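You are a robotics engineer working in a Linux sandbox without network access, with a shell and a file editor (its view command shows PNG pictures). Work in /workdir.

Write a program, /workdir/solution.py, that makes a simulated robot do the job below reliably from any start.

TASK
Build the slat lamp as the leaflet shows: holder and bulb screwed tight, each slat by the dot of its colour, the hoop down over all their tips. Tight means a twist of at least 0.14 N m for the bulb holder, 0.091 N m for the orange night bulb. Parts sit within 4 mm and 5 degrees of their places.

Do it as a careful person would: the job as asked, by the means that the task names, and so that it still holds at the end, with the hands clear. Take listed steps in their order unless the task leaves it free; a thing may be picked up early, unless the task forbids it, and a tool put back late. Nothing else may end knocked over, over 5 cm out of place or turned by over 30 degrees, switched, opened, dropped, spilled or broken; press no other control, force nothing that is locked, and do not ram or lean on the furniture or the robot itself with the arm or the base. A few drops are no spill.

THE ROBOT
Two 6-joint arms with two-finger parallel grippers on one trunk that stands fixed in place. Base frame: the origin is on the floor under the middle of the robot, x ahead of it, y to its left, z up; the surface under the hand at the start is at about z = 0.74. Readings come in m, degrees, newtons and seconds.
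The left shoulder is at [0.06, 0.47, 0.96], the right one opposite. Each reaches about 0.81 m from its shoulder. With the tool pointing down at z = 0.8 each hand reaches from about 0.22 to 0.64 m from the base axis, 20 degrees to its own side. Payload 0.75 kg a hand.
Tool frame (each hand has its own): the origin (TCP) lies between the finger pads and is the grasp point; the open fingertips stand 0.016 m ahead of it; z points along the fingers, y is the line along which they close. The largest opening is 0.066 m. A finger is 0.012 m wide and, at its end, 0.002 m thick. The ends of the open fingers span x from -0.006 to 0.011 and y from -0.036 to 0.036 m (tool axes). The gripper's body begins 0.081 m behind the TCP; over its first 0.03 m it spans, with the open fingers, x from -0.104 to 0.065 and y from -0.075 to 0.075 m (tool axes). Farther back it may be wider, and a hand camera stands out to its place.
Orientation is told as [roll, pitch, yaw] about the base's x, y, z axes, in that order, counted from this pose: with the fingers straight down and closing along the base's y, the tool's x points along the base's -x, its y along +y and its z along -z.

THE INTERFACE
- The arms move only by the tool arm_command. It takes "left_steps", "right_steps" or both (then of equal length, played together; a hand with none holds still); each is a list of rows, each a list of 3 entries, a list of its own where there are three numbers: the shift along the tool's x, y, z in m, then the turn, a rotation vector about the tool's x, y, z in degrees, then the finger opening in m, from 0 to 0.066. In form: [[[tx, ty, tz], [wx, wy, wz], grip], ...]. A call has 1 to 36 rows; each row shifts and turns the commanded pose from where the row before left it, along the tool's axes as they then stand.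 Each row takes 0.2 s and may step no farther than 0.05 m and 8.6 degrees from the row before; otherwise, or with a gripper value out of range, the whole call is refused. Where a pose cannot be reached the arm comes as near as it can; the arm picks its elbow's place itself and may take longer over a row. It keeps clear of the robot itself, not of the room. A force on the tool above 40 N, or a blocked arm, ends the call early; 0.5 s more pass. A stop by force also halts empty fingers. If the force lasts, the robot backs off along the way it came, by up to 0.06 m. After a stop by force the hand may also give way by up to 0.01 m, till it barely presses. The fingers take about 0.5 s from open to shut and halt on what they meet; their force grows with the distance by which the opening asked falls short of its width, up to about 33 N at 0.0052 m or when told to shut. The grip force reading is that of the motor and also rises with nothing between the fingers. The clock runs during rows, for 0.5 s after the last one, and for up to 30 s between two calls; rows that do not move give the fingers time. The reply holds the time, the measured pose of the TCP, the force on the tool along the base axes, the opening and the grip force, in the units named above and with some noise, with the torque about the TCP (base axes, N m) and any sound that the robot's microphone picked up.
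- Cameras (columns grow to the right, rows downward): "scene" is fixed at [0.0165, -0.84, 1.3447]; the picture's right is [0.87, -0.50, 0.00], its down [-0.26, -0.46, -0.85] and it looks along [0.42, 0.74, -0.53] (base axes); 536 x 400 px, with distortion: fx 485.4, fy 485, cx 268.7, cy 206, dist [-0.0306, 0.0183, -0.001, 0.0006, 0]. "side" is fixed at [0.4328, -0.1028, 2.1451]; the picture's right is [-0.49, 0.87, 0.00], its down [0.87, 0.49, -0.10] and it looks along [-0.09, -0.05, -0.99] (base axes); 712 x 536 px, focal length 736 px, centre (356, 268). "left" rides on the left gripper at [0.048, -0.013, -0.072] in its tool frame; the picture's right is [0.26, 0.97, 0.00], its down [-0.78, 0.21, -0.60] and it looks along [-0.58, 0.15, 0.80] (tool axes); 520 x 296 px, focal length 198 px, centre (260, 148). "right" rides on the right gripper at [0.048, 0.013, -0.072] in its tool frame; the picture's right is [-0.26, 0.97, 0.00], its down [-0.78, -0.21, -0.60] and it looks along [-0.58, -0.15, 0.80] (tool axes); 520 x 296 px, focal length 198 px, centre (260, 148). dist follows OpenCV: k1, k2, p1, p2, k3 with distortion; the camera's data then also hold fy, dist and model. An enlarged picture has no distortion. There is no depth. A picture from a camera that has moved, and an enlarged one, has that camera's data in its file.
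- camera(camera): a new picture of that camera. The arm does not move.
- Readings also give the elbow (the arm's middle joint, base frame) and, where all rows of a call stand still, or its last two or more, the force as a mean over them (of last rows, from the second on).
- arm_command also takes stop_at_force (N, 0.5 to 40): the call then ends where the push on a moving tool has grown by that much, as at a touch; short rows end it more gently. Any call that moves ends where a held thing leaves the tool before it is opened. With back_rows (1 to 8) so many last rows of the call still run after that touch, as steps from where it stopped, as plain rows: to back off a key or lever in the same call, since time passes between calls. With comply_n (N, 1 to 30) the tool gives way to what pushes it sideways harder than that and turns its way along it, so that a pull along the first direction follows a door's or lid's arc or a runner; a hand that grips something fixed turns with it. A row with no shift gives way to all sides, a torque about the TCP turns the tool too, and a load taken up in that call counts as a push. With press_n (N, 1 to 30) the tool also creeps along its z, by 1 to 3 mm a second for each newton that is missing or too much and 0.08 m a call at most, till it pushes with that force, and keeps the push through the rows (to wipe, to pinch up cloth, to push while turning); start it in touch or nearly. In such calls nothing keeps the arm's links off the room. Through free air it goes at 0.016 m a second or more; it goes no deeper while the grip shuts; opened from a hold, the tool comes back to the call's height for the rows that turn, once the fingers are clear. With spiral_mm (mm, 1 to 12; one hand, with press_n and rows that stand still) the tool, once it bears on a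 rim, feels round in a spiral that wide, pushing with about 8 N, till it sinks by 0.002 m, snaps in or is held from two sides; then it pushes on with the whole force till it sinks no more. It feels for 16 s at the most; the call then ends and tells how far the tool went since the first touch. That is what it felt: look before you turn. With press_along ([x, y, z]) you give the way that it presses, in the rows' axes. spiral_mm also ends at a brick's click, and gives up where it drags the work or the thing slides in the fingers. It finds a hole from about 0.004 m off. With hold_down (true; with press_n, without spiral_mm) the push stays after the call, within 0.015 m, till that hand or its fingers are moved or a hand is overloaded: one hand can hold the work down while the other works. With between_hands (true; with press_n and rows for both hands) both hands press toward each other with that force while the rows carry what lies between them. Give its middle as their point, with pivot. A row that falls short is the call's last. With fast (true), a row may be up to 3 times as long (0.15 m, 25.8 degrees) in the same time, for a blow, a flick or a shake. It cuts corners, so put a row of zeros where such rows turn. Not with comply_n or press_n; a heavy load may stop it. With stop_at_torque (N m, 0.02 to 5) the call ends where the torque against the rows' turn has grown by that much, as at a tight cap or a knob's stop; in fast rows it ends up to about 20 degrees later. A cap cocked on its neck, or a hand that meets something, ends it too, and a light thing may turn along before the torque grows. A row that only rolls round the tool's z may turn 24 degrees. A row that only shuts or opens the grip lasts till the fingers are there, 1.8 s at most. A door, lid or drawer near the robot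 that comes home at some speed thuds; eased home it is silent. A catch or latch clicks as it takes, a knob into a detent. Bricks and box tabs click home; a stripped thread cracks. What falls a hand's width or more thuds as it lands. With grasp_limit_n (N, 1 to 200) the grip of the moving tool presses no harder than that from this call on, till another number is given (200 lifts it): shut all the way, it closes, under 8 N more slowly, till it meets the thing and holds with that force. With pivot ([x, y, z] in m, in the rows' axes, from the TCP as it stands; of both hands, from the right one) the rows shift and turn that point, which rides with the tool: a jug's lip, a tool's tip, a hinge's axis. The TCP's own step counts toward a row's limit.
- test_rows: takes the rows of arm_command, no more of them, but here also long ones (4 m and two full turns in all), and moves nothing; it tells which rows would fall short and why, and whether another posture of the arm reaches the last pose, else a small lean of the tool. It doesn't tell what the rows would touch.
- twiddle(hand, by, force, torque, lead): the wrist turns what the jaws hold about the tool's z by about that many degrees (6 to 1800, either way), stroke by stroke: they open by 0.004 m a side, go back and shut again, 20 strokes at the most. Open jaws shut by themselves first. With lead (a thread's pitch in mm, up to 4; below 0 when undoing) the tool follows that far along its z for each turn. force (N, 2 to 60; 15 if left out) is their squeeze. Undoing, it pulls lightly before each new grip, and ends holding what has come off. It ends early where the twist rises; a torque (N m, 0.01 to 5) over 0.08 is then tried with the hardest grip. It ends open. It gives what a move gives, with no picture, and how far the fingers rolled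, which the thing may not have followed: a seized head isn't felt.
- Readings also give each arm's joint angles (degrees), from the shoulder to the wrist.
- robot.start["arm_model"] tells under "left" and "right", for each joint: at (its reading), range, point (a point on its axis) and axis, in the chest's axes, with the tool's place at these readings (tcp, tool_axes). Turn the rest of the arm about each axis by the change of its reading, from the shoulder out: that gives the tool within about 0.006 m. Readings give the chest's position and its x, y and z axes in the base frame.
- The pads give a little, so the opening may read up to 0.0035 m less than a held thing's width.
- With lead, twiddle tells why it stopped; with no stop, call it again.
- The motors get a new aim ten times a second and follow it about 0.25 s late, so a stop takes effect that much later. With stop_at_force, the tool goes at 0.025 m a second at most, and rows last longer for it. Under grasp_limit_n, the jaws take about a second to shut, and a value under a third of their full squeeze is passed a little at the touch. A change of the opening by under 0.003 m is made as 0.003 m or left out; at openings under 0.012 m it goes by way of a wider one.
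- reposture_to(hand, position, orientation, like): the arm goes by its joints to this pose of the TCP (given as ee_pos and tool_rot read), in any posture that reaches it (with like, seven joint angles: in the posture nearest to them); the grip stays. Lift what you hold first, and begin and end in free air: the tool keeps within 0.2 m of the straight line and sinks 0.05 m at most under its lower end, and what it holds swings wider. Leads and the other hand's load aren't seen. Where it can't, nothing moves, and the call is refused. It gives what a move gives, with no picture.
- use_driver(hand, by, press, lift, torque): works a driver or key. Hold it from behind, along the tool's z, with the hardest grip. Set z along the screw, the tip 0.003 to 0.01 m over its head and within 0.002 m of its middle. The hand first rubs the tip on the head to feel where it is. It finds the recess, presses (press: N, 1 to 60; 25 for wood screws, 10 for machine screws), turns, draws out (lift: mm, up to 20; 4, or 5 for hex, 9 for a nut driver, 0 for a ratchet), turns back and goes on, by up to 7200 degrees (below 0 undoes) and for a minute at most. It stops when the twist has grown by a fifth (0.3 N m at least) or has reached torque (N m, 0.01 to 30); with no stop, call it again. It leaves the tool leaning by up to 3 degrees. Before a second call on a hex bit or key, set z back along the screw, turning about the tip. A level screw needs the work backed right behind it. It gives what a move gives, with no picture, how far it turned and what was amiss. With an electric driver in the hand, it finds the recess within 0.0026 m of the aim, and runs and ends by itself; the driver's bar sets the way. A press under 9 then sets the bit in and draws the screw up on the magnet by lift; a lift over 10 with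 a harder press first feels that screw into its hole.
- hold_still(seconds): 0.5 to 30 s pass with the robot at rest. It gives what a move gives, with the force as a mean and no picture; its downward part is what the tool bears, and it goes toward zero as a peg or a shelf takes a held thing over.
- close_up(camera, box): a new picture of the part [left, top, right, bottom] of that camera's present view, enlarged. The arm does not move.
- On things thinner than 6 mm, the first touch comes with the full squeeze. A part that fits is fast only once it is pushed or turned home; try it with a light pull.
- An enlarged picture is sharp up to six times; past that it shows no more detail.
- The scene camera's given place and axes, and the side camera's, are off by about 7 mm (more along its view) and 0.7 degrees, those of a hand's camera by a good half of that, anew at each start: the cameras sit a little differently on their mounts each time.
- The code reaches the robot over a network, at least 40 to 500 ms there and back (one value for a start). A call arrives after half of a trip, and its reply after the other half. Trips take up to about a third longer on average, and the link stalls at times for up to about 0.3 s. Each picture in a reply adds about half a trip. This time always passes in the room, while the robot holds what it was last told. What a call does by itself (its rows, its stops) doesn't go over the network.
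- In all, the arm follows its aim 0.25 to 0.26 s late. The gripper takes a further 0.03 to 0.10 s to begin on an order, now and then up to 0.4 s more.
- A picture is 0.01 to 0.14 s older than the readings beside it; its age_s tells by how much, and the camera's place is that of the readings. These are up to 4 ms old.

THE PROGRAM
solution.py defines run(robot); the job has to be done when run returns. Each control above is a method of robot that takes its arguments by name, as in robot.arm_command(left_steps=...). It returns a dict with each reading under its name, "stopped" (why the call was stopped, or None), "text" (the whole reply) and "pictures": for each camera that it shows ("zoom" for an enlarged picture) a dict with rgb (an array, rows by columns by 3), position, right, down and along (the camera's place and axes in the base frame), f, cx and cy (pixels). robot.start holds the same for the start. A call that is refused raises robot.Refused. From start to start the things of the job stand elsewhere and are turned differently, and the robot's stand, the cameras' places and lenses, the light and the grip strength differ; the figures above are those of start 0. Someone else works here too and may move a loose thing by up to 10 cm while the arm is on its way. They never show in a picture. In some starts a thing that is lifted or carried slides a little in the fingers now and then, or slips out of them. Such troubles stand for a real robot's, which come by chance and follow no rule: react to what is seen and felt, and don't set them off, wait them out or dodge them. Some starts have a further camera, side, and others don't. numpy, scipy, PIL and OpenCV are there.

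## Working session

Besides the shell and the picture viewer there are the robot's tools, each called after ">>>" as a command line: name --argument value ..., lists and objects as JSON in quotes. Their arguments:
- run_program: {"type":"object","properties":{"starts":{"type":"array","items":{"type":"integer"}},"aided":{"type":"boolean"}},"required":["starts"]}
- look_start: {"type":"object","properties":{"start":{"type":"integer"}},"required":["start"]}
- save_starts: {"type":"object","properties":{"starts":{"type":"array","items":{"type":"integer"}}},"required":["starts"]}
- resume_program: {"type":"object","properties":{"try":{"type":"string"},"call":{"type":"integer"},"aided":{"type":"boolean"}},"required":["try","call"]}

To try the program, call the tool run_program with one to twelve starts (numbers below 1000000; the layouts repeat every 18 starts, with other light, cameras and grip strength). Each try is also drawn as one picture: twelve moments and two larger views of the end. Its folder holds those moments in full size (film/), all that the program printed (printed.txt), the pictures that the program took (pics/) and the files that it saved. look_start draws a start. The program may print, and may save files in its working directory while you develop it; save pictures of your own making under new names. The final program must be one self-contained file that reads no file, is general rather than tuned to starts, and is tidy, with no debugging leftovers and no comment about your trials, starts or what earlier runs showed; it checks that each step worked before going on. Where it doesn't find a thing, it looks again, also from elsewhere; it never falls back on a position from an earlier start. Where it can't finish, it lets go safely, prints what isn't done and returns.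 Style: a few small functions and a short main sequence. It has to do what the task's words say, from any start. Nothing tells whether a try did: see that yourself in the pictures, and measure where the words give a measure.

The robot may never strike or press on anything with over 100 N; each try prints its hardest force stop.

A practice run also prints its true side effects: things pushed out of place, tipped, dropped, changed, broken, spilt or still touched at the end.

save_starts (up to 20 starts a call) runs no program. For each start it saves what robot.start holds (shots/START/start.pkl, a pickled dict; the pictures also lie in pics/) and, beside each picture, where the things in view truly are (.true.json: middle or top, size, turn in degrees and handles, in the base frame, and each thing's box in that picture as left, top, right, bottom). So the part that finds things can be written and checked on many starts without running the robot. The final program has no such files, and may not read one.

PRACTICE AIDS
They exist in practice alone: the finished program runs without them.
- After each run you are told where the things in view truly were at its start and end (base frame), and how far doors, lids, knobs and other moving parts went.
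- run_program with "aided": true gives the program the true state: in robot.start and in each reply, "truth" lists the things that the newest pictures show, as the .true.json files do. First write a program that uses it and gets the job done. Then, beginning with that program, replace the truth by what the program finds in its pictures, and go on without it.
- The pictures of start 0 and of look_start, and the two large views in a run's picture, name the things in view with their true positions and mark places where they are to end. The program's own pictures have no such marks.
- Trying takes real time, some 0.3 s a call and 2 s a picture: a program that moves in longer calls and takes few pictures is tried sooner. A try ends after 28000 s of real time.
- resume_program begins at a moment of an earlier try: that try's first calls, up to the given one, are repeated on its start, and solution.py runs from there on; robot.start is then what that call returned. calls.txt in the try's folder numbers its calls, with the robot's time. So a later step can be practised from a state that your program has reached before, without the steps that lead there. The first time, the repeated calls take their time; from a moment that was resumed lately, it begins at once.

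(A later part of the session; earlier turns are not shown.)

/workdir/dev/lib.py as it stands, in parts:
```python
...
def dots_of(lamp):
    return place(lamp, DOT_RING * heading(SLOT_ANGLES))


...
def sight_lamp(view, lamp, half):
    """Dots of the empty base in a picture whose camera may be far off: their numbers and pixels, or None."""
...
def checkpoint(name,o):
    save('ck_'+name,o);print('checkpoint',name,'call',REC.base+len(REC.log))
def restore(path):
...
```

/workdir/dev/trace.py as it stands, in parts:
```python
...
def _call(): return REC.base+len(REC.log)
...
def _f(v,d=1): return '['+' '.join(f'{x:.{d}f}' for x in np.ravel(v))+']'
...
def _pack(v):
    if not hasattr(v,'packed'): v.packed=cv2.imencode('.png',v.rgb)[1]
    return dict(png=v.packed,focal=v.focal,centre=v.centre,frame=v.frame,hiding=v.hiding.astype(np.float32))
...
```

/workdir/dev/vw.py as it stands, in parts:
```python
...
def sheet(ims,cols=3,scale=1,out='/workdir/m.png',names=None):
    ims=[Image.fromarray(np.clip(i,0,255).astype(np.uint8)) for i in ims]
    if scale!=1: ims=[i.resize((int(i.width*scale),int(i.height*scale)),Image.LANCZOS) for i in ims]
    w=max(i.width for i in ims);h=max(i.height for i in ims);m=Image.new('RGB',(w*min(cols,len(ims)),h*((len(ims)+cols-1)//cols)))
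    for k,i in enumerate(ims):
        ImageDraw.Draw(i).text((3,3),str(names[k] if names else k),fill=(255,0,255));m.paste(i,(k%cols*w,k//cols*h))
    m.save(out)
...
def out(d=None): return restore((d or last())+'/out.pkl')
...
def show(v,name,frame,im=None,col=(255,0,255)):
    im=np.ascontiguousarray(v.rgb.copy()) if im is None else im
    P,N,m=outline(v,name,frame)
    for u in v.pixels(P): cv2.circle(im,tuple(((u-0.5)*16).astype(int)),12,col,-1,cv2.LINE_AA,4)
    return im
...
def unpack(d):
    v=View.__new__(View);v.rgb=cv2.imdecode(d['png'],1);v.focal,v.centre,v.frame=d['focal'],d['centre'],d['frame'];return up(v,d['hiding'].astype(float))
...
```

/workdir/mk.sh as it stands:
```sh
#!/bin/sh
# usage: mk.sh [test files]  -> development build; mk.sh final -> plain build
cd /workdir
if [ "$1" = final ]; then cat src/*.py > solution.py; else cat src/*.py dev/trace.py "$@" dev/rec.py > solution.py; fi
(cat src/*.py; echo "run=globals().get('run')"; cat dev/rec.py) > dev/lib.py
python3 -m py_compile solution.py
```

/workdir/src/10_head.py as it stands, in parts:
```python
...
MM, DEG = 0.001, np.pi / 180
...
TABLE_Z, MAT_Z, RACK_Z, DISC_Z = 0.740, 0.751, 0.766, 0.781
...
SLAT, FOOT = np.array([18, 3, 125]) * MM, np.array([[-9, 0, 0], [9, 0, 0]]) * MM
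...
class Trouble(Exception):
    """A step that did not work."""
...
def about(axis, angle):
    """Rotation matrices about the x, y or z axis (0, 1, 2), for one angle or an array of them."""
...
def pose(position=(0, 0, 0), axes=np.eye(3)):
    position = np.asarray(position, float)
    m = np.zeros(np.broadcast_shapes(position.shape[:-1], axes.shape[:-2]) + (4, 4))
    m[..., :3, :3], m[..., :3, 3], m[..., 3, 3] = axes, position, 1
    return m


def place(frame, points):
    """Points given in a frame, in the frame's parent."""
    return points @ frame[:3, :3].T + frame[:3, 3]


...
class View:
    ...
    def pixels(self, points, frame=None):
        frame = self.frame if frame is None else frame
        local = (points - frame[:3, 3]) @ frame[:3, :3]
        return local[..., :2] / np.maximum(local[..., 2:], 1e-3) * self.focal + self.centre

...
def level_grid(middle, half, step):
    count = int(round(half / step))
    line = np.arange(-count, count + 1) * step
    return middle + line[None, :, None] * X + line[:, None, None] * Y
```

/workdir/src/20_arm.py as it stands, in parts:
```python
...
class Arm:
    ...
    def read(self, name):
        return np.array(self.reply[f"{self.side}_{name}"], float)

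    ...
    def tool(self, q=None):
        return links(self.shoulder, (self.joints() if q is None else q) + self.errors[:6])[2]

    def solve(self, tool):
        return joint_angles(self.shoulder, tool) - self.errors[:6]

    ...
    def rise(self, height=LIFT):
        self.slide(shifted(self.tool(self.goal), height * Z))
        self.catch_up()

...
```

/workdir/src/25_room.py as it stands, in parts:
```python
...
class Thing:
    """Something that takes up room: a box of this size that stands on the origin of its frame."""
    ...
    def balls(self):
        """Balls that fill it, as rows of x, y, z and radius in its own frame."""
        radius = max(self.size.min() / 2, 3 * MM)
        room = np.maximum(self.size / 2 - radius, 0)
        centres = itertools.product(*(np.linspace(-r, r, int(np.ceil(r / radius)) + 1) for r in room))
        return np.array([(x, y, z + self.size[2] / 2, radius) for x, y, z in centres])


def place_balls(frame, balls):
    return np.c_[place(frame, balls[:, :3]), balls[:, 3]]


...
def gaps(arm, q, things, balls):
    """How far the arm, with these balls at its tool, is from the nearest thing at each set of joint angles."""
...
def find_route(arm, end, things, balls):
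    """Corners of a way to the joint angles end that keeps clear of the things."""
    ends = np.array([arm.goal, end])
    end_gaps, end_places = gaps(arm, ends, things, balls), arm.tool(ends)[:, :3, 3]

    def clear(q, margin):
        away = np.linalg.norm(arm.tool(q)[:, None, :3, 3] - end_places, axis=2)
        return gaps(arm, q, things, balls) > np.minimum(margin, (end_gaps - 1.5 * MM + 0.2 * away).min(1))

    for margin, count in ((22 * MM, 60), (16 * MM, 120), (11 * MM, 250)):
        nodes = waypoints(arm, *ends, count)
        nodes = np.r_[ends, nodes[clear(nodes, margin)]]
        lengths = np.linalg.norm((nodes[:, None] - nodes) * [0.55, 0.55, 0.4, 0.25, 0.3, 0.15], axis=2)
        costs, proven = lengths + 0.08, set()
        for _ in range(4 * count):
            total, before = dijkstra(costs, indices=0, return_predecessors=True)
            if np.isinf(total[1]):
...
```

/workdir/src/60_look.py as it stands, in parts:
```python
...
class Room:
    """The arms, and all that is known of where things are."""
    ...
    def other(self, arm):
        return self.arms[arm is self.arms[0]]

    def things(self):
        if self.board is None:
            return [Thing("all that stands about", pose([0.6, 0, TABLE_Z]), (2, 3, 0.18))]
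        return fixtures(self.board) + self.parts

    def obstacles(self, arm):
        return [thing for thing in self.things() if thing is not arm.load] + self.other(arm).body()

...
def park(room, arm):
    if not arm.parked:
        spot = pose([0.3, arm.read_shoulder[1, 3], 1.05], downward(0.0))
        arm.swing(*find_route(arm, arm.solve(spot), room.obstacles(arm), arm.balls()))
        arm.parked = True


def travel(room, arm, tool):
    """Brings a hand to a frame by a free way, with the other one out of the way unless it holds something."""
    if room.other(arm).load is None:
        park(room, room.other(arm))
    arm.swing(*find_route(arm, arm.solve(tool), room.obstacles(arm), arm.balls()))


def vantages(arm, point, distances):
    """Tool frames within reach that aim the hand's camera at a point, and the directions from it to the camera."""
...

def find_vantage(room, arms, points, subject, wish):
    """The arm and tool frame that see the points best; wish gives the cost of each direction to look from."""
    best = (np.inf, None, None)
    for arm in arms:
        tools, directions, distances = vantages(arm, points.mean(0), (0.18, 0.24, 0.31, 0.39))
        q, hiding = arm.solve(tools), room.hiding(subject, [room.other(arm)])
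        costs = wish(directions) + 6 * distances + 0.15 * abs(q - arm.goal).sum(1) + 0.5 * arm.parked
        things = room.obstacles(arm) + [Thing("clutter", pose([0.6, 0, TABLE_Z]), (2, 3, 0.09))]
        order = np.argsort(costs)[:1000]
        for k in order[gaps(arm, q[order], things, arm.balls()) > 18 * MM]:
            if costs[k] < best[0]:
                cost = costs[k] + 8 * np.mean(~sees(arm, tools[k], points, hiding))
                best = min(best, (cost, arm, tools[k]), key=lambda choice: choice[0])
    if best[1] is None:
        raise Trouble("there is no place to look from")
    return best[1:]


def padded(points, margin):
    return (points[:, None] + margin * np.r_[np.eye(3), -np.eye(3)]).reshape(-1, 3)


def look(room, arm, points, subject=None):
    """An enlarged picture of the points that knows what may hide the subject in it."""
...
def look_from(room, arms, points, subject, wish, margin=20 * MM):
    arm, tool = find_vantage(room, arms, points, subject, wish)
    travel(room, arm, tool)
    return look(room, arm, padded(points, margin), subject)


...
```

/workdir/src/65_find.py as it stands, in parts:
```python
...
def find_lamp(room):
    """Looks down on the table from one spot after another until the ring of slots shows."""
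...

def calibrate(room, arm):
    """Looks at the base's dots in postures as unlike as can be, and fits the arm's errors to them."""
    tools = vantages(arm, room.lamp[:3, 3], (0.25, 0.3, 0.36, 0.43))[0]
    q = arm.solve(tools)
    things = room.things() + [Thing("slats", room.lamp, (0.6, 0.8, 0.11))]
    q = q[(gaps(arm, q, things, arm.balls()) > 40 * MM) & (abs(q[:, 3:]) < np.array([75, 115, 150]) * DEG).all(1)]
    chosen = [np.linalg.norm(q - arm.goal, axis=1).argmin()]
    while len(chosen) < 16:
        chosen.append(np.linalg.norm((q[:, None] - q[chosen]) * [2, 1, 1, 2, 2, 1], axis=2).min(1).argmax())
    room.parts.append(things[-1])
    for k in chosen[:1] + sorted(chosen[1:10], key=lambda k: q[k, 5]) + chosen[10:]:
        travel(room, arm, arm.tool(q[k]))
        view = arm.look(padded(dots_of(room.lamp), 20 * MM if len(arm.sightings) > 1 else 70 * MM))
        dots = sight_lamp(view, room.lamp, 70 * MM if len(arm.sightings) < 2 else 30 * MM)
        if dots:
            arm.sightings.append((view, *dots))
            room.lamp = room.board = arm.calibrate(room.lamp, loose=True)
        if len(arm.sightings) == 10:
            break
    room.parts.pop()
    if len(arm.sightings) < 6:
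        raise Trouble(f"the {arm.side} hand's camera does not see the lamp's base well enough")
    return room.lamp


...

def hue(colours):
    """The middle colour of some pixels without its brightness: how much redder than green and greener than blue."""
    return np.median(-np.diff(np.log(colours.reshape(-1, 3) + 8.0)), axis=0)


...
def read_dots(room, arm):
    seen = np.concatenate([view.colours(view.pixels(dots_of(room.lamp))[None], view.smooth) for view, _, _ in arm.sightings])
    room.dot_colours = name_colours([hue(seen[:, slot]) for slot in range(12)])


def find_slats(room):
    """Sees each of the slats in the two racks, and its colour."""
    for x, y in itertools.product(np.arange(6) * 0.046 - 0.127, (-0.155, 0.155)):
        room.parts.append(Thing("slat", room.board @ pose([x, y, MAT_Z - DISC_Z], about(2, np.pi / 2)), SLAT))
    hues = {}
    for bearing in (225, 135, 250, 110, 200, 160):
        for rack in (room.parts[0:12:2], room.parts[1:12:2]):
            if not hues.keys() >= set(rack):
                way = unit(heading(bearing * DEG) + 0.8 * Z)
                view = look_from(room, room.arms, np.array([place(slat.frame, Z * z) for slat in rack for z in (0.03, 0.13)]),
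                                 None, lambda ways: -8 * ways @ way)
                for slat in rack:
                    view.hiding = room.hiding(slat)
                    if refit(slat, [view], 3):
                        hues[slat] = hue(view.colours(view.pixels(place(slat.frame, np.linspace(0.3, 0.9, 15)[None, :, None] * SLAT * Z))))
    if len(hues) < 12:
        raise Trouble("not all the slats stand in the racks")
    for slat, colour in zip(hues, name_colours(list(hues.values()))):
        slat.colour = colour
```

```bash
cd /workdir && python3 - <<'E'
def sub(f,a,b,n=1):
    s=open(f).read();assert s.count(a)>=1,(f,a);open(f,'w').write(s.replace(a,b))
r='src/25_room.py'
sub(r,'''def place_balls(frame, balls):''','''CLUTTER = Thing("whatever else lies about", pose([0.6, 0, TABLE_Z]), (2, 3, 0.08))


def place_balls(frame, balls):''')
sub(r,'''    end_gaps, end_places = gaps(arm, ends, things, balls), arm.tool(ends)[:, :3, 3]

    def clear(q, margin):
        away = np.linalg.norm(arm.tool(q)[:, None, :3, 3] - end_places, axis=2)
        return gaps(arm, q, things, balls) > np.minimum(margin, (end_gaps - 1.5 * MM + 0.2 * away).min(1))
''','''    end_gaps, end_heights = gaps(arm, ends, things, balls), gaps(arm, ends, [CLUTTER], balls)
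    end_places = arm.tool(ends)[:, :3, 3]

    def clear(q, margin):
        away = np.linalg.norm(arm.tool(q)[:, None, :3, 3] - end_places, axis=2)
        return ((gaps(arm, q, things, balls) > np.minimum(margin, (end_gaps - 1.5 * MM + 0.2 * away).min(1)))
                & (gaps(arm, q, [CLUTTER], balls) > np.minimum(0, (end_heights - 10 * MM + 0.3 * away).min(1))))
''')
sub(r,'CLUTTER = Thing("whatever else lies about", pose([0.6, 0, TABLE_Z]), (2, 3, 0.08))','CLUTTER = Thing("whatever else lies about", pose([0.6, 0, TABLE_Z - 0.2]), (2, 3, 0.28))')
sub('src/60_look.py','room.obstacles(arm) + [Thing("clutter", pose([0.6, 0, TABLE_Z]), (2, 3, 0.09))]','room.obstacles(arm) + [CLUTTER]')
sub('src/60_look.py','arms, points, subject, wish):\n    """The arm','arms, points, subject, wish):\n    """The arm')
f='src/65_find.py'
s=open(f).read()
a=s.index('def calibrate(room');b=s.index('def hue(')
s=s[:a]+'''def calibrate(room, arm, loose):
    """Looks at the base's dots in postures as unlike as can be, from afar at first, and fits the arm's errors to them."""
    tried = [arm.goal]
    for count, distances, margin in ((4, (0.28, 0.34, 0.42), 50 * MM), (13, (0.16, 0.2, 0.26, 0.33), 22 * MM)):
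        room.parts = [Thing("slats", room.lamp @ pose([-0.012, y, 0]), (0.28, 0.03 + margin, 0.08 + margin)) for y in (-0.155, 0.155)]
        q = arm.solve(vantages(arm, room.lamp[:3, 3], distances)[0])
        q = q[(gaps(arm, q, room.things() + [CLUTTER], arm.balls()) > margin - MM) & (abs(q[:, 3:]) < np.array([70, 115, 155]) * DEG).all(1)]
        while len(arm.sightings) < count and len(tried) < count + 10:
            unlike = np.linalg.norm((q[:, None] - tried) * [3, 1.5, 1.5, 2, 2, 1], axis=2).min(1)
            tried.append(q[(unlike - 0.35 * abs(q - arm.goal).sum(1)).argmax()])
            search = 70 * MM if len(arm.sightings) < 2 else 20 * MM
            travel(room, arm, arm.tool(tried[-1]))
            view = arm.look(padded(dots_of(room.lamp), search))
            if dots := sight_lamp(view, room.lamp, search):
                arm.sightings.append((view, *dots))
                room.lamp = room.board = arm.calibrate(room.lamp, loose)
        if len(arm.sightings) < count - 2:
            raise Trouble(f"the {arm.side} hand's camera does not see the lamp's base well enough")


'''+s[b:]
s=s.replace('''    for x, y in itertools.product(np.arange(6) * 0.046 - 0.127, (-0.155, 0.155)):
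        room.parts.append(Thing("slat", room.board @ pose([x, y, MAT_Z - DISC_Z], about(2, np.pi / 2)), SLAT))
''','''    room.parts = [Thing("slat", room.board @ pose([x, y, MAT_Z - DISC_Z], about(2, np.pi / 2)), SLAT)
                  for x in np.arange(6) * 0.046 - 0.127 for y in (-0.155, 0.155)]
''')
open(f,'w').write(s)
E
cat > dev/t.py <<'E'
def run(robot):
    globals()['VERB']=0
    room=Room(robot)
    for arm in room.arms: arm.rise(5*MM)
    first=find_lamp(room)
    for arm in (first,room.other(first)):
        calibrate(room,arm,arm is first)
        res=np.concatenate([(v.pixels(dots_of(room.lamp))[n]-p)/v.focal*1e3 for v,n,p in arm.sightings])
        print(arm.side,_call(),len(arm.sightings),'rms %.2f'%np.sqrt((res**2).mean()),_f(arm.errors/arm.ERROR_SIZE))
    read_dots(room,first);find_slats(room)
    print(_f(room.lamp[:3,3]/MM),''.join(c[0] for c in room.dot_colours),''.join(p.colour[0] for p in room.parts),_call())
    checkpoint('cal',room)
    for x,y in ((-.08,-.28),(.08,-.28),(.08,-.45),(-.08,-.45),(-.08,.28),(.08,.28),(.08,.42),(-.08,.42)):
        c=place(room.board,np.array([x,y,-.02]));P=level_grid(c,.09,.09).reshape(-1,3)
        v=look_from(room,room.arms,P,None,lambda w:-8*w[:,2],30*MM)
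        OUT.append(('tile',c,_pack(v)))
    for arm in room.arms: park(room,arm)
    print('end',_call(),room.arms[0].reply['time_s'],_t.process_time())
E
./mk.sh dev/t.py && cd dev && time python3 feas3.py
```

```text
 0 holder [ -94 -244]   20/ 20r   14/ 14r bulb [  16 -339]     11/ 11r   11/ 11r hoop   17/ 17r  30  54s
 1 holder [ -98 -212]   20/ 20r   25/ 25r bulb [  42 -334]     12/ 12r  inf/ 26r hoop   13/ 13l  40  63s
 2 holder [ -46 -363]   10/ 10r   10/ 10r bulb [  48 -229]    inf/ 25r   11/ 11r hoop   17/ 17r  30  54s
 3 holder [ -76 -360]   10/ 10r   10/ 10r bulb [  76 -265]     14/ 14r  inf/ 23r hoop   18/ 18r  40  65s
 4 holder [ -14 -225]   10/ 10r   20/ 20r bulb [  24 -276]    inf/ 26r   15/ 15r hoop   19/ 19l  30  50s
 5 holder [ -22 -323]   13/ 13r   10/ 10r bulb [  71 -268]     37/ 26r  inf/ 23r hoop  inf/ 28l  -0  54s
 6 holder [ -37 -467]   10/ 10r   10/ 10r bulb [  47 -415]     14/ 14r   12/ 12r hoop   12/ 12r  -0  57s
 7 holder [ -29 -247]  inf/ 22r   10/ 10r bulb [  34 -268]    inf/ 27r   12/ 12r hoop   14/ 14l  -0  55s
 8 holder [  -2 -209]  inf/ 23r   11/ 11r bulb [  33 -372]     11/ 11r   11/ 11r hoop   14/ 14l  -0  52s
 9 holder [ -50 -340]   10/ 10r   10/ 10r bulb [  94 -411]     11/ 11r   12/ 12r hoop   18/ 18r  40  59s
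10 holder [ -77 -373]   10/ 10r   10/ 10r bulb [  -8 -265]     13/ 13r   12/ 12r hoop   14/ 14l  -0  49s
11 holder [  -6 -252]   16/ 19r   10/ 10r bulb [  15 -418]     12/ 12r   11/ 11r hoop   13/ 13r  -0  67s
12 holder [ -59 -333]   11/ 11r   10/ 10r bulb [  83 -324]     15/ 15r   12/ 12r hoop   19/ 19l  30  53s
13 holder [ -19 -250]   12/ 12r   10/ 10r bulb [  88 -289]     12/ 12r   18/ 18r hoop   18/ 18l  20  56s
14 holder [  -2 -303]   10/ 10r   11/ 11r bulb [  87 -363]     11/ 11r   11/ 11r hoop   19/ 19l  40  59s
15 holder [ -39 -361]   12/ 12r   10/ 10r bulb [  14 -289]    inf/ 26r   12/ 12r hoop   14/ 14l  -0  53s
16 holder [ -81 -373]   10/ 10r   14/ 14r bulb [  30 -203]     38/ 32r  inf/ 32r hoop   13/ 13r  -0  32s
17 holder [ -26 -206]   10/ 10r  inf/ 23r bulb [  -8 -312]     11/ 11r   12/ 12r hoop   18/ 18r  40  24s
real	4m30.409s
user	8m5.823s
sys	0m12.633s
```

>>> run_program --starts '[109,110,111,113,114,117,119,124]' --aided true

```text
start 109: the program ran to its end; ended at 309 s after 96 calls; force stops 0; side effects: none; picture: runs/026_start109/film.png
truly, at the start (base frame, m): shade slat middle [0.324, -0.295, 0.813], turned -90.0 degrees; shade slat middle [0.278, 0.015, 0.813], turned -90.0 degrees; shade slat middle [0.416, -0.295, 0.813], turned -90.0 degrees; shade slat middle [0.462, 0.015, 0.813], turned -90.0 degrees; shade slat middle [0.37, 0.015, 0.813], turned -90.0 degrees; shade slat middle [0.462, -0.295, 0.813], turned -90.0 degrees; shade slat middle [0.508, 0.015, 0.813], turned -90.0 degrees; shade slat middle [0.278, -0.295, 0.813], turned -90.0 degrees; shade slat middle [0.508, -0.295, 0.813], turned -90.0 degrees; shade slat middle [0.416, 0.015, 0.813], turned -90.0 degrees; shade slat middle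 [0.324, 0.015, 0.813], turned -90.0 degrees; shade slat middle [0.37, -0.295, 0.813], turned -90.0 degrees; grooved hoop middle [0.394, 0.231, 0.758], turned -36.0 degrees; bulb holder middle [0.307, -0.352, 0.766], turned 23.0 degrees; orange night bulb middle [0.447, -0.474, 0.763], turned -120.0 degrees; slotted lamp base middle [0.405, -0.14, 0.771], turned -90.0 degrees
truly, at the end (base frame, m): shade slat middle [0.324, -0.295, 0.813], turned -90.0 degrees; shade slat middle [0.278, 0.015, 0.813], turned -90.0 degrees; shade slat middle [0.416, -0.295, 0.813], turned -90.0 degrees; shade slat middle [0.462, 0.015, 0.813], turned -90.0 degrees; shade slat middle [0.37, 0.015, 0.813], turned -90.0 degrees; shade slat middle [0.462, -0.295, 0.813], turned -90.0 degrees; shade slat middle [0.508, 0.015, 0.813], turned -90.0 degrees; shade slat middle [0.278, -0.295, 0.813], turned -90.0 degrees; shade slat middle [0.508, -0.295, 0.813], turned -90.0 degrees; shade slat middle [0.416, 0.015, 0.813], turned -90.0 degrees; shade slat middle [0.324, 0.015, 0.813], turned -90.0 degrees; shade slat middle [0.37, -0.295, 0.813], turned -90.0 degrees; grooved hoop middle [0.394, 0.231, 0.758], turned -36.0 degrees; bulb holder middle [0.307, -0.352, 0.766], turned 23.0 degrees; orange night bulb middle [0.447, -0.474, 0.763], turned -120.0 degrees; slotted lamp base middle [0.405, -0.14, 0.771], turned -90.0 degrees
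right 36 13 rms 0.51 [0.0 0.2 0.8 -0.0 0.8 -0.1 0.0 0.0 0.1 0.1 -0.3 0.0 -0.5 -0.5 -0.7 -0.6 0.3 0.3]
left 71 13 rms 0.36 [0.5 -0.2 0.6 -0.6 -0.1 0.9 -1.5 -0.1 0.2 0.2 -0.2 0.3 0.5 -0.1 -0.3 1.6 -0.6 -0.4]
[395.2 -140.1 781.0] gbrygbrygbry byrgbrgyybrg 77
checkpoint cal call 77
end 96 286.8 23.485218784

start 110: the program ran to its end; ended at 305 s after 92 calls; force stops 0; side effects: none; picture: runs/026_start110/film.png
truly, at the start (base frame, m): shade slat middle [0.324, -0.295, 0.813], turned -90.0 degrees; shade slat middle [0.278, 0.015, 0.813], turned -90.0 degrees; shade slat middle [0.416, -0.295, 0.813], turned -90.0 degrees; shade slat middle [0.462, 0.015, 0.813], turned -90.0 degrees; shade slat middle [0.37, 0.015, 0.813], turned -90.0 degrees; shade slat middle [0.462, -0.295, 0.813], turned -90.0 degrees; shade slat middle [0.508, 0.015, 0.813], turned -90.0 degrees; shade slat middle [0.278, -0.295, 0.813], turned -90.0 degrees; shade slat middle [0.508, -0.295, 0.813], turned -90.0 degrees; shade slat middle [0.416, 0.015, 0.813], turned -90.0 degrees; shade slat middle [0.324, 0.015, 0.813], turned -90.0 degrees; shade slat middle [0.37, -0.295, 0.813], turned -90.0 degrees; grooved hoop middle [0.414, 0.126, 0.758], turned 60.0 degrees; bulb holder middle [0.359, -0.503, 0.766], turned -145.0 degrees; orange night bulb middle [0.453, -0.369, 0.763], turned -1.0 degrees; slotted lamp base middle [0.405, -0.14, 0.771], turned -90.0 degrees
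truly, at the end (base frame, m): shade slat middle [0.324, -0.295, 0.813], turned -90.0 degrees; shade slat middle [0.278, 0.015, 0.813], turned -90.0 degrees; shade slat middle [0.416, -0.295, 0.813], turned -90.0 degrees; shade slat middle [0.462, 0.015, 0.813], turned -90.0 degrees; shade slat middle [0.37, 0.015, 0.813], turned -90.0 degrees; shade slat middle [0.462, -0.295, 0.813], turned -90.0 degrees; shade slat middle [0.508, 0.015, 0.813], turned -90.0 degrees; shade slat middle [0.278, -0.295, 0.813], turned -90.0 degrees; shade slat middle [0.508, -0.295, 0.813], turned -90.0 degrees; shade slat middle [0.416, 0.015, 0.813], turned -90.0 degrees; shade slat middle [0.324, 0.015, 0.813], turned -90.0 degrees; shade slat middle [0.37, -0.295, 0.813], turned -90.0 degrees; grooved hoop middle [0.414, 0.126, 0.758], turned 60.0 degrees; bulb holder middle [0.359, -0.503, 0.766], turned -145.0 degrees; orange night bulb middle [0.453, -0.369, 0.763], turned -1.0 degrees; slotted lamp base middle [0.405, -0.14, 0.771], turned -90.0 degrees
right 37 13 rms 0.48 [-0.0 -1.2 -0.3 -0.7 -0.1 0.3 -0.0 0.0 -0.1 -0.3 1.2 -0.0 0.4 -0.5 -1.0 -0.9 0.2 0.2]
left 68 13 rms 0.48 [-0.4 0.6 -0.7 0.1 -0.0 0.2 1.0 -0.3 -0.1 -0.1 -0.3 -0.2 1.1 -0.1 -0.3 -0.9 0.1 0.0]
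[410.0 -144.4 781.0] gbrygbrygbry byrgbrgyybrg 73
checkpoint cal call 73
end 92 281.2 24.511868296

start 111: the program ran to its end; ended at 283 s after 91 calls; force stops 0; side effects: none; picture: runs/026_start111/film.png
truly, at the start (base frame, m): shade slat middle [0.374, -0.395, 0.813], turned -90.0 degrees; shade slat middle [0.328, -0.085, 0.813], turned -90.0 degrees; shade slat middle [0.466, -0.395, 0.813], turned -90.0 degrees; shade slat middle [0.512, -0.085, 0.813], turned -90.0 degrees; shade slat middle [0.42, -0.085, 0.813], turned -90.0 degrees; shade slat middle [0.512, -0.395, 0.813], turned -90.0 degrees; shade slat middle [0.558, -0.085, 0.813], turned -90.0 degrees; shade slat middle [0.328, -0.395, 0.813], turned -90.0 degrees; shade slat middle [0.558, -0.395, 0.813], turned -90.0 degrees; shade slat middle [0.466, -0.085, 0.813], turned -90.0 degrees; shade slat middle [0.374, -0.085, 0.813], turned -90.0 degrees; shade slat middle [0.42, -0.395, 0.813], turned -90.0 degrees; grooved hoop middle [0.487, 0.09, 0.758], turned 58.0 degrees; bulb holder middle [0.379, -0.6, 0.766], turned 14.0 degrees; orange night bulb middle [0.531, -0.505, 0.763], turned -179.0 degrees; slotted lamp base middle [0.455, -0.24, 0.771], turned -90.0 degrees
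truly, at the end (base frame, m): shade slat middle [0.374, -0.395, 0.813], turned -90.0 degrees; shade slat middle [0.328, -0.085, 0.813], turned -90.0 degrees; shade slat middle [0.466, -0.395, 0.813], turned -90.0 degrees; shade slat middle [0.512, -0.085, 0.813], turned -90.0 degrees; shade slat middle [0.42, -0.085, 0.813], turned -90.0 degrees; shade slat middle [0.512, -0.395, 0.813], turned -90.0 degrees; shade slat middle [0.558, -0.085, 0.813], turned -90.0 degrees; shade slat middle [0.328, -0.395, 0.813], turned -90.0 degrees; shade slat middle [0.558, -0.395, 0.813], turned -90.0 degrees; shade slat middle [0.466, -0.085, 0.813], turned -90.0 degrees; shade slat middle [0.374, -0.085, 0.813], turned -90.0 degrees; shade slat middle [0.42, -0.395, 0.813], turned -90.0 degrees; grooved hoop middle [0.487, 0.09, 0.758], turned 58.0 degrees; bulb holder middle [0.379, -0.6, 0.766], turned 14.0 degrees; orange night bulb middle [0.531, -0.505, 0.763], turned -179.0 degrees; slotted lamp base middle [0.455, -0.24, 0.771], turned -90.0 degrees
right 35 13 rms 0.56 [0.0 -0.5 0.7 0.7 -0.5 -0.2 0.0 0.0 0.1 -0.0 0.3 0.0 -0.6 -0.3 0.6 -0.4 0.2 0.2]
left 67 13 rms 0.42 [0.7 -0.2 -0.4 -0.5 -0.4 0.4 -1.3 0.3 -0.0 -0.2 0.2 0.4 0.7 1.0 0.4 0.5 -0.5 -0.4]
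[455.5 -234.1 781.0] gbrygbrygbry byrgbrgyybrg 73
checkpoint cal call 73
end 91 283.0 22.384821611

start 113: the program ran to its end; ended at 293 s after 92 calls; force stops 0; side effects: none; picture: runs/026_start113/film.png
truly, at the start (base frame, m): shade slat middle [0.424, -0.345, 0.813], turned -90.0 degrees; shade slat middle [0.378, -0.035, 0.813], turned -90.0 degrees; shade slat middle [0.516, -0.345, 0.813], turned -90.0 degrees; shade slat middle [0.562, -0.035, 0.813], turned -90.0 degrees; shade slat middle [0.47, -0.035, 0.813], turned -90.0 degrees; shade slat middle [0.562, -0.345, 0.813], turned -90.0 degrees; shade slat middle [0.608, -0.035, 0.813], turned -90.0 degrees; shade slat middle [0.378, -0.345, 0.813], turned -90.0 degrees; shade slat middle [0.608, -0.345, 0.813], turned -90.0 degrees; shade slat middle [0.516, -0.035, 0.813], turned -90.0 degrees; shade slat middle [0.424, -0.035, 0.813], turned -90.0 degrees; shade slat middle [0.47, -0.345, 0.813], turned -90.0 degrees; grooved hoop middle [0.533, 0.185, 0.758], turned 121.0 degrees; bulb holder middle [0.483, -0.513, 0.766], turned 177.0 degrees; orange night bulb middle [0.576, -0.458, 0.763], turned 96.0 degrees; slotted lamp base middle [0.505, -0.19, 0.771], turned -90.0 degrees
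truly, at the end (base frame, m): shade slat middle [0.424, -0.345, 0.813], turned -90.0 degrees; shade slat middle [0.378, -0.035, 0.813], turned -90.0 degrees; shade slat middle [0.516, -0.345, 0.813], turned -90.0 degrees; shade slat middle [0.562, -0.035, 0.813], turned -90.0 degrees; shade slat middle [0.47, -0.035, 0.813], turned -90.0 degrees; shade slat middle [0.562, -0.345, 0.813], turned -90.0 degrees; shade slat middle [0.608, -0.035, 0.813], turned -90.0 degrees; shade slat middle [0.378, -0.345, 0.813], turned -90.0 degrees; shade slat middle [0.608, -0.345, 0.813], turned -90.0 degrees; shade slat middle [0.516, -0.035, 0.813], turned -90.0 degrees; shade slat middle [0.424, -0.035, 0.813], turned -90.0 degrees; shade slat middle [0.47, -0.345, 0.813], turned -90.0 degrees; grooved hoop middle [0.533, 0.185, 0.758], turned 121.0 degrees; bulb holder middle [0.483, -0.513, 0.766], turned 177.0 degrees; orange night bulb middle [0.576, -0.458, 0.763], turned 96.0 degrees
right 34 13 rms 0.54 [-0.0 -0.1 0.1 -0.1 0.0 -1.0 -0.0 -0.0 -0.0 -0.1 0.1 0.0 -0.2 0.1 -0.1 0.0 0.0 -0.1]
left 66 13 rms 0.43 [0.4 0.9 -0.2 -0.7 -0.5 0.2 -0.5 -0.0 0.1 -0.3 -0.8 0.2 0.5 -0.2 -0.3 -0.1 -0.3 -0.3]
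[504.8 -191.1 781.0] gbrygbrygbry byrgbrgyybrg 71
checkpoint cal call 71
end 92 259.7 22.708707841

start 114: the program ran to its end; ended at 328 s after 100 calls; force stops 0; side effects: none; picture: runs/026_start114/film.png
truly, at the start (base frame, m): shade slat middle [0.324, -0.395, 0.813], turned -90.0 degrees; shade slat middle [0.278, -0.085, 0.813], turned -90.0 degrees; shade slat middle [0.416, -0.395, 0.813], turned -90.0 degrees; shade slat middle [0.462, -0.085, 0.813], turned -90.0 degrees; shade slat middle [0.37, -0.085, 0.813], turned -90.0 degrees; shade slat middle [0.462, -0.395, 0.813], turned -90.0 degrees; shade slat middle [0.508, -0.085, 0.813], turned -90.0 degrees; shade slat middle [0.278, -0.395, 0.813], turned -90.0 degrees; shade slat middle [0.508, -0.395, 0.813], turned -90.0 degrees; shade slat middle [0.416, -0.085, 0.813], turned -90.0 degrees; shade slat middle [0.324, -0.085, 0.813], turned -90.0 degrees; shade slat middle [0.37, -0.395, 0.813], turned -90.0 degrees; grooved hoop middle [0.374, 0.05, 0.758], turned -56.0 degrees; bulb holder middle [0.368, -0.707, 0.755], turned 98.0 degrees; orange night bulb middle [0.452, -0.655, 0.752], turned 74.0 degrees; slotted lamp base middle [0.405, -0.24, 0.771], turned -90.0 degrees
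truly, at the end (base frame, m): shade slat middle [0.324, -0.395, 0.813], turned -90.0 degrees; shade slat middle [0.278, -0.085, 0.813], turned -90.0 degrees; shade slat middle [0.416, -0.395, 0.813], turned -90.0 degrees; shade slat middle [0.462, -0.085, 0.813], turned -90.0 degrees; shade slat middle [0.37, -0.085, 0.813], turned -90.0 degrees; shade slat middle [0.462, -0.395, 0.813], turned -90.0 degrees; shade slat middle [0.508, -0.085, 0.813], turned -90.0 degrees; shade slat middle [0.278, -0.395, 0.813], turned -90.0 degrees; shade slat middle [0.508, -0.395, 0.813], turned -90.0 degrees; shade slat middle [0.416, -0.085, 0.813], turned -90.0 degrees; shade slat middle [0.324, -0.085, 0.813], turned -90.0 degrees; shade slat middle [0.37, -0.395, 0.813], turned -90.0 degrees; grooved hoop middle [0.374, 0.05, 0.758], turned -56.0 degrees; bulb holder middle [0.368, -0.707, 0.755], turned 98.0 degrees; orange night bulb middle [0.452, -0.655, 0.752], turned 74.0 degrees; slotted lamp base middle [0.405, -0.24, 0.771], turned -90.0 degrees
right 42 13 rms 0.60 [-0.0 -1.0 -0.0 1.2 -0.9 -0.2 0.0 0.0 -0.0 -0.1 0.9 -0.0 -0.2 -0.3 -0.9 -0.5 0.4 0.3]
left 74 13 rms 0.55 [0.6 -0.7 -0.6 0.1 -0.5 0.0 -1.6 0.3 -0.1 -0.2 1.0 0.3 -0.1 0.6 -0.5 0.5 -0.2 -0.1]
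[408.8 -231.8 781.0] gbrygbrygbry byrgbrgyybrg 80
checkpoint cal call 80
end 100 327.9 23.297929444

start 117: the program ran to its end; ended at 290 s after 90 calls; force stops 0; side effects: none; picture: runs/026_start117/film.png
truly, at the start (base frame, m): shade slat middle [0.374, -0.345, 0.813], turned -90.0 degrees; shade slat middle [0.328, -0.035, 0.813], turned -90.0 degrees; shade slat middle [0.466, -0.345, 0.813], turned -90.0 degrees; shade slat middle [0.512, -0.035, 0.813], turned -90.0 degrees; shade slat middle [0.42, -0.035, 0.813], turned -90.0 degrees; shade slat middle [0.512, -0.345, 0.813], turned -90.0 degrees; shade slat middle [0.558, -0.035, 0.813], turned -90.0 degrees; shade slat middle [0.328, -0.345, 0.813], turned -90.0 degrees; shade slat middle [0.558, -0.345, 0.813], turned -90.0 degrees; shade slat middle [0.466, -0.035, 0.813], turned -90.0 degrees; shade slat middle [0.374, -0.035, 0.813], turned -90.0 degrees; shade slat middle [0.42, -0.345, 0.813], turned -90.0 degrees; grooved hoop middle [0.466, 0.109, 0.758], turned -131.0 degrees; bulb holder middle [0.405, -0.53, 0.766], turned -112.0 degrees; orange night bulb middle [0.549, -0.601, 0.752], turned 110.0 degrees; slotted lamp base middle [0.455, -0.19, 0.771], turned -90.0 degrees
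truly, at the end (base frame, m): shade slat middle [0.374, -0.345, 0.813], turned -90.0 degrees; shade slat middle [0.328, -0.035, 0.813], turned -90.0 degrees; shade slat middle [0.466, -0.345, 0.813], turned -90.0 degrees; shade slat middle [0.512, -0.035, 0.813], turned -90.0 degrees; shade slat middle [0.42, -0.035, 0.813], turned -90.0 degrees; shade slat middle [0.512, -0.345, 0.813], turned -90.0 degrees; shade slat middle [0.558, -0.035, 0.813], turned -90.0 degrees; shade slat middle [0.328, -0.345, 0.813], turned -90.0 degrees; shade slat middle [0.558, -0.345, 0.813], turned -90.0 degrees; shade slat middle [0.466, -0.035, 0.813], turned -90.0 degrees; shade slat middle [0.374, -0.035, 0.813], turned -90.0 degrees; shade slat middle [0.42, -0.345, 0.813], turned -90.0 degrees; grooved hoop middle [0.466, 0.109, 0.758], turned -131.0 degrees; bulb holder middle [0.405, -0.53, 0.766], turned -112.0 degrees; orange night bulb middle [0.549, -0.601, 0.752], turned 110.0 degrees; slotted lamp base middle [0.455, -0.19, 0.771], turned -90.0 degrees
right 36 13 rms 2.30 [-0.0 -0.2 -0.7 1.7 -1.0 0.2 -0.0 -0.0 -0.0 0.3 0.5 -0.0 -0.3 -0.2 0.2 -0.3 -0.1 0.0]
left 66 13 rms 0.42 [1.4 0.1 0.1 -0.4 0.3 0.2 -1.3 0.7 0.0 -0.2 -0.2 0.6 0.1 -0.2 0.5 -0.5 0.4 0.3]
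[458.7 -175.6 781.0] gbrygbrygbry byrgbrgyybrg 71
checkpoint cal call 71
end 90 276.0 22.652547371

start 119: the program ran to its end; ended at 330 s after 100 calls; force stops 0; side effects: none; picture: runs/026_start119/film.png
truly, at the start (base frame, m): shade slat middle [0.324, -0.395, 0.813], turned -90.0 degrees; shade slat middle [0.278, -0.085, 0.813], turned -90.0 degrees; shade slat middle [0.416, -0.395, 0.813], turned -90.0 degrees; shade slat middle [0.462, -0.085, 0.813], turned -90.0 degrees; shade slat middle [0.37, -0.085, 0.813], turned -90.0 degrees; shade slat middle [0.462, -0.395, 0.813], turned -90.0 degrees; shade slat middle [0.508, -0.085, 0.813], turned -90.0 degrees; shade slat middle [0.278, -0.395, 0.813], turned -90.0 degrees; shade slat middle [0.508, -0.395, 0.813], turned -90.0 degrees; shade slat middle [0.416, -0.085, 0.813], turned -90.0 degrees; shade slat middle [0.324, -0.085, 0.813], turned -90.0 degrees; shade slat middle [0.37, -0.395, 0.813], turned -90.0 degrees; grooved hoop middle [0.418, 0.038, 0.758], turned -88.0 degrees; bulb holder middle [0.399, -0.492, 0.766], turned 132.0 degrees; orange night bulb middle [0.42, -0.658, 0.752], turned 44.0 degrees; slotted lamp base middle [0.405, -0.24, 0.771], turned -90.0 degrees
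truly, at the end (base frame, m): shade slat middle [0.324, -0.395, 0.813], turned -90.0 degrees; shade slat middle [0.278, -0.085, 0.813], turned -90.0 degrees; shade slat middle [0.416, -0.395, 0.813], turned -90.0 degrees; shade slat middle [0.462, -0.085, 0.813], turned -90.0 degrees; shade slat middle [0.37, -0.085, 0.813], turned -90.0 degrees; shade slat middle [0.462, -0.395, 0.813], turned -90.0 degrees; shade slat middle [0.508, -0.085, 0.813], turned -90.0 degrees; shade slat middle [0.278, -0.395, 0.813], turned -90.0 degrees; shade slat middle [0.508, -0.395, 0.813], turned -90.0 degrees; shade slat middle [0.416, -0.085, 0.813], turned -90.0 degrees; shade slat middle [0.324, -0.085, 0.813], turned -90.0 degrees; shade slat middle [0.37, -0.395, 0.813], turned -90.0 degrees; grooved hoop middle [0.418, 0.038, 0.758], turned -88.0 degrees; bulb holder middle [0.399, -0.492, 0.766], turned 132.0 degrees; orange night bulb middle [0.42, -0.658, 0.752], turned 44.0 degrees; slotted lamp base middle [0.405, -0.24, 0.771], turned -90.0 degrees
right 38 13 rms 0.69 [-0.0 0.3 -1.0 0.2 0.3 0.0 0.0 0.0 -0.1 0.1 0.1 0.0 -1.1 0.2 0.8 -0.3 0.7 0.6]
left 73 13 rms 0.50 [-0.0 -0.7 -0.3 -0.0 -0.7 0.5 -1.1 0.2 0.1 0.2 0.6 -0.0 0.3 0.0 -0.0 -0.2 -0.5 -0.3]
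[404.1 -238.6 781.0] gbrygbrygbry byrgbrgyybgr 79
checkpoint cal call 79
end 100 315.7 23.929392288

start 124: the program ran to its end; ended at 308 s after 90 calls; force stops 0; side effects: none; picture: runs/026_start124/film.png
truly, at the start (base frame, m): shade slat middle [0.324, -0.345, 0.813], turned -90.0 degrees; shade slat middle [0.278, -0.035, 0.813], turned -90.0 degrees; shade slat middle [0.416, -0.345, 0.813], turned -90.0 degrees; shade slat middle [0.462, -0.035, 0.813], turned -90.0 degrees; shade slat middle [0.37, -0.035, 0.813], turned -90.0 degrees; shade slat middle [0.462, -0.345, 0.813], turned -90.0 degrees; shade slat middle [0.508, -0.035, 0.813], turned -90.0 degrees; shade slat middle [0.278, -0.345, 0.813], turned -90.0 degrees; shade slat middle [0.508, -0.345, 0.813], turned -90.0 degrees; shade slat middle [0.416, -0.035, 0.813], turned -90.0 degrees; shade slat middle [0.324, -0.035, 0.813], turned -90.0 degrees; shade slat middle [0.37, -0.345, 0.813], turned -90.0 degrees; grooved hoop middle [0.357, 0.082, 0.758], turned -43.0 degrees; bulb holder middle [0.324, -0.563, 0.766], turned 9.0 degrees; orange night bulb middle [0.435, -0.393, 0.763], turned -101.0 degrees; slotted lamp base middle [0.405, -0.19, 0.771], turned -90.0 degrees
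truly, at the end (base frame, m): shade slat middle [0.324, -0.345, 0.813], turned -90.0 degrees; shade slat middle [0.278, -0.035, 0.813], turned -90.0 degrees; shade slat middle [0.416, -0.345, 0.813], turned -90.0 degrees; shade slat middle [0.462, -0.035, 0.813], turned -90.0 degrees; shade slat middle [0.37, -0.035, 0.813], turned -90.0 degrees; shade slat middle [0.462, -0.345, 0.813], turned -90.0 degrees; shade slat middle [0.508, -0.035, 0.813], turned -90.0 degrees; shade slat middle [0.278, -0.345, 0.813], turned -90.0 degrees; shade slat middle [0.508, -0.345, 0.813], turned -90.0 degrees; shade slat middle [0.416, -0.035, 0.813], turned -90.0 degrees; shade slat middle [0.324, -0.035, 0.813], turned -90.0 degrees; shade slat middle [0.37, -0.345, 0.813], turned -90.0 degrees; grooved hoop middle [0.357, 0.082, 0.758], turned -43.0 degrees; bulb holder middle [0.324, -0.563, 0.766], turned 9.0 degrees; orange night bulb middle [0.435, -0.393, 0.763], turned -101.0 degrees; slotted lamp base middle [0.405, -0.19, 0.771], turned -90.0 degrees
right 35 13 rms 0.61 [0.0 -0.3 -0.3 0.0 0.6 -0.1 0.0 0.0 -0.0 -0.0 0.5 -0.0 0.7 0.9 0.9 -1.1 0.0 -0.1]
left 67 13 rms 0.39 [-0.4 0.9 -0.3 0.9 0.0 0.2 -0.9 -0.3 -0.0 0.1 -0.7 -0.2 1.0 0.4 1.2 -0.6 0.5 0.3]
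[400.1 -189.1 781.0] gbrygbrygbry byrgbrgyybrg 72
checkpoint cal call 72
end 90 283.8 28.750804163
```

```bash
cd /workdir && cat > dev/q.py <<'E'
from vw import *
room=restore('/workdir/runs/026_start117/ck_cal.pkl');R=room.arms[0];ims=[]
for v,n,p in R.sightings:
    r=np.linalg.norm((v.pixels(dots_of(room.lamp))[n]-p)/v.focal*1e3,axis=1);print(n,r.round(1))
    if r.max()>4:
        im=np.ascontiguousarray(v.rgb.copy())
        for u in p: cv2.circle(im,tuple(u.astype(int)),4,(255,0,255),1)
        ims.append(im)
room=restore('/workdir/runs/026_start119/ck_cal.pkl');O=out('/workdir/runs/026_start119')
print([(i,round(o[5],2),o[8]) for i,o in enumerate(O) if o[0]=='fit'])
for c in sorted({o[8] for o in O if o[0]=='fit'}):
    im=None
    for o in O:
        if o[0]=='fit' and o[8]==c: im=show(unpack(o[2][0]),'slat',o[4],im)
    ims.append(im)
sheet(ims,2)
E
cd dev && rm -f ../m.png && python3 q.py
```

```text
[0, 1, 2, 4, 5, 6, 9, 10] [0.9 0.7 0.5 0.7 0.6 0.8 1.  1. ]
[0, 1, 2, 4, 5, 6, 7, 8, 9, 10] [2.  1.7 1.  1.5 1.3 1.4 1.2 1.9 1.7 1.8]
[0, 1, 2, 4, 5, 8, 9] [1.1 1.2 1.1 1.2 1.2 0.7 0.6]
[0, 1, 2, 4, 5, 6, 7, 8, 9, 10, 11] [1.7 1.9 2.1 1.8 1.8 1.8 2.  1.7 1.7 1.7 1.8]
[0, 1, 2, 3, 4, 5, 6, 7, 8, 9, 10] [9.6 9.3 8.4 8.2 7.9 7.8 7.8 7.9 8.4 8.6 8.8]
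[0, 1, 2, 3, 4, 5, 6, 7, 8, 9, 10] [4.1 4.2 4.7 3.2 3.8 3.5 3.4 3.  3.3 3.3 3.9]
[0, 1, 2, 4, 5, 6, 7, 9, 10, 11] [1.4 1.3 1.7 1.  1.2 1.2 1.2 1.2 1.2 1.3]
[0, 1, 2, 4, 5, 6, 7, 8, 9, 10] [0.2 0.2 0.6 0.2 0.4 0.4 0.6 0.2 0.1 0.4]
[0, 1, 2, 4, 5, 6, 7, 8, 9, 10] [1.1 1.1 0.8 0.8 0.8 0.8 1.8 1.1 1.1 1. ]
[0, 1, 2, 4, 5, 6, 7, 8, 9, 11] [0.5 0.6 1.1 0.5 0.5 0.3 0.5 0.3 0.3 0.3]
[0, 1, 2, 4, 5, 6, 7, 8, 9, 10] [0.4 0.3 0.5 0.1 0.3 0.4 0.7 0.9 0.9 0.8]
[0, 1, 2, 4, 5, 6, 7, 8, 9, 10, 11] [3.2 4.  4.7 4.1 3.7 3.1 3.1 2.4 2.3 2.4 2.8]
[0, 1, 2, 4, 5, 6, 7, 8, 9, 10] [4.8 5.1 5.  5.  4.6 4.5 4.  4.  3.7 3.6]
[(0, np.float64(0.86), 77), (1, np.float64(0.86), 77), (2, np.float64(0.86), 77), (3, np.float64(0.86), 77), (4, np.float64(0.86), 77), (5, np.float64(0.79), 77), (6, np.float64(0.88), 79), (7, np.float64(0.83), 79), (8, np.float64(0.86), 79), (9, np.float64(0.88), 79), (10, np.float64(0.85), 79), (11, np.float64(0.82), 79)]
```

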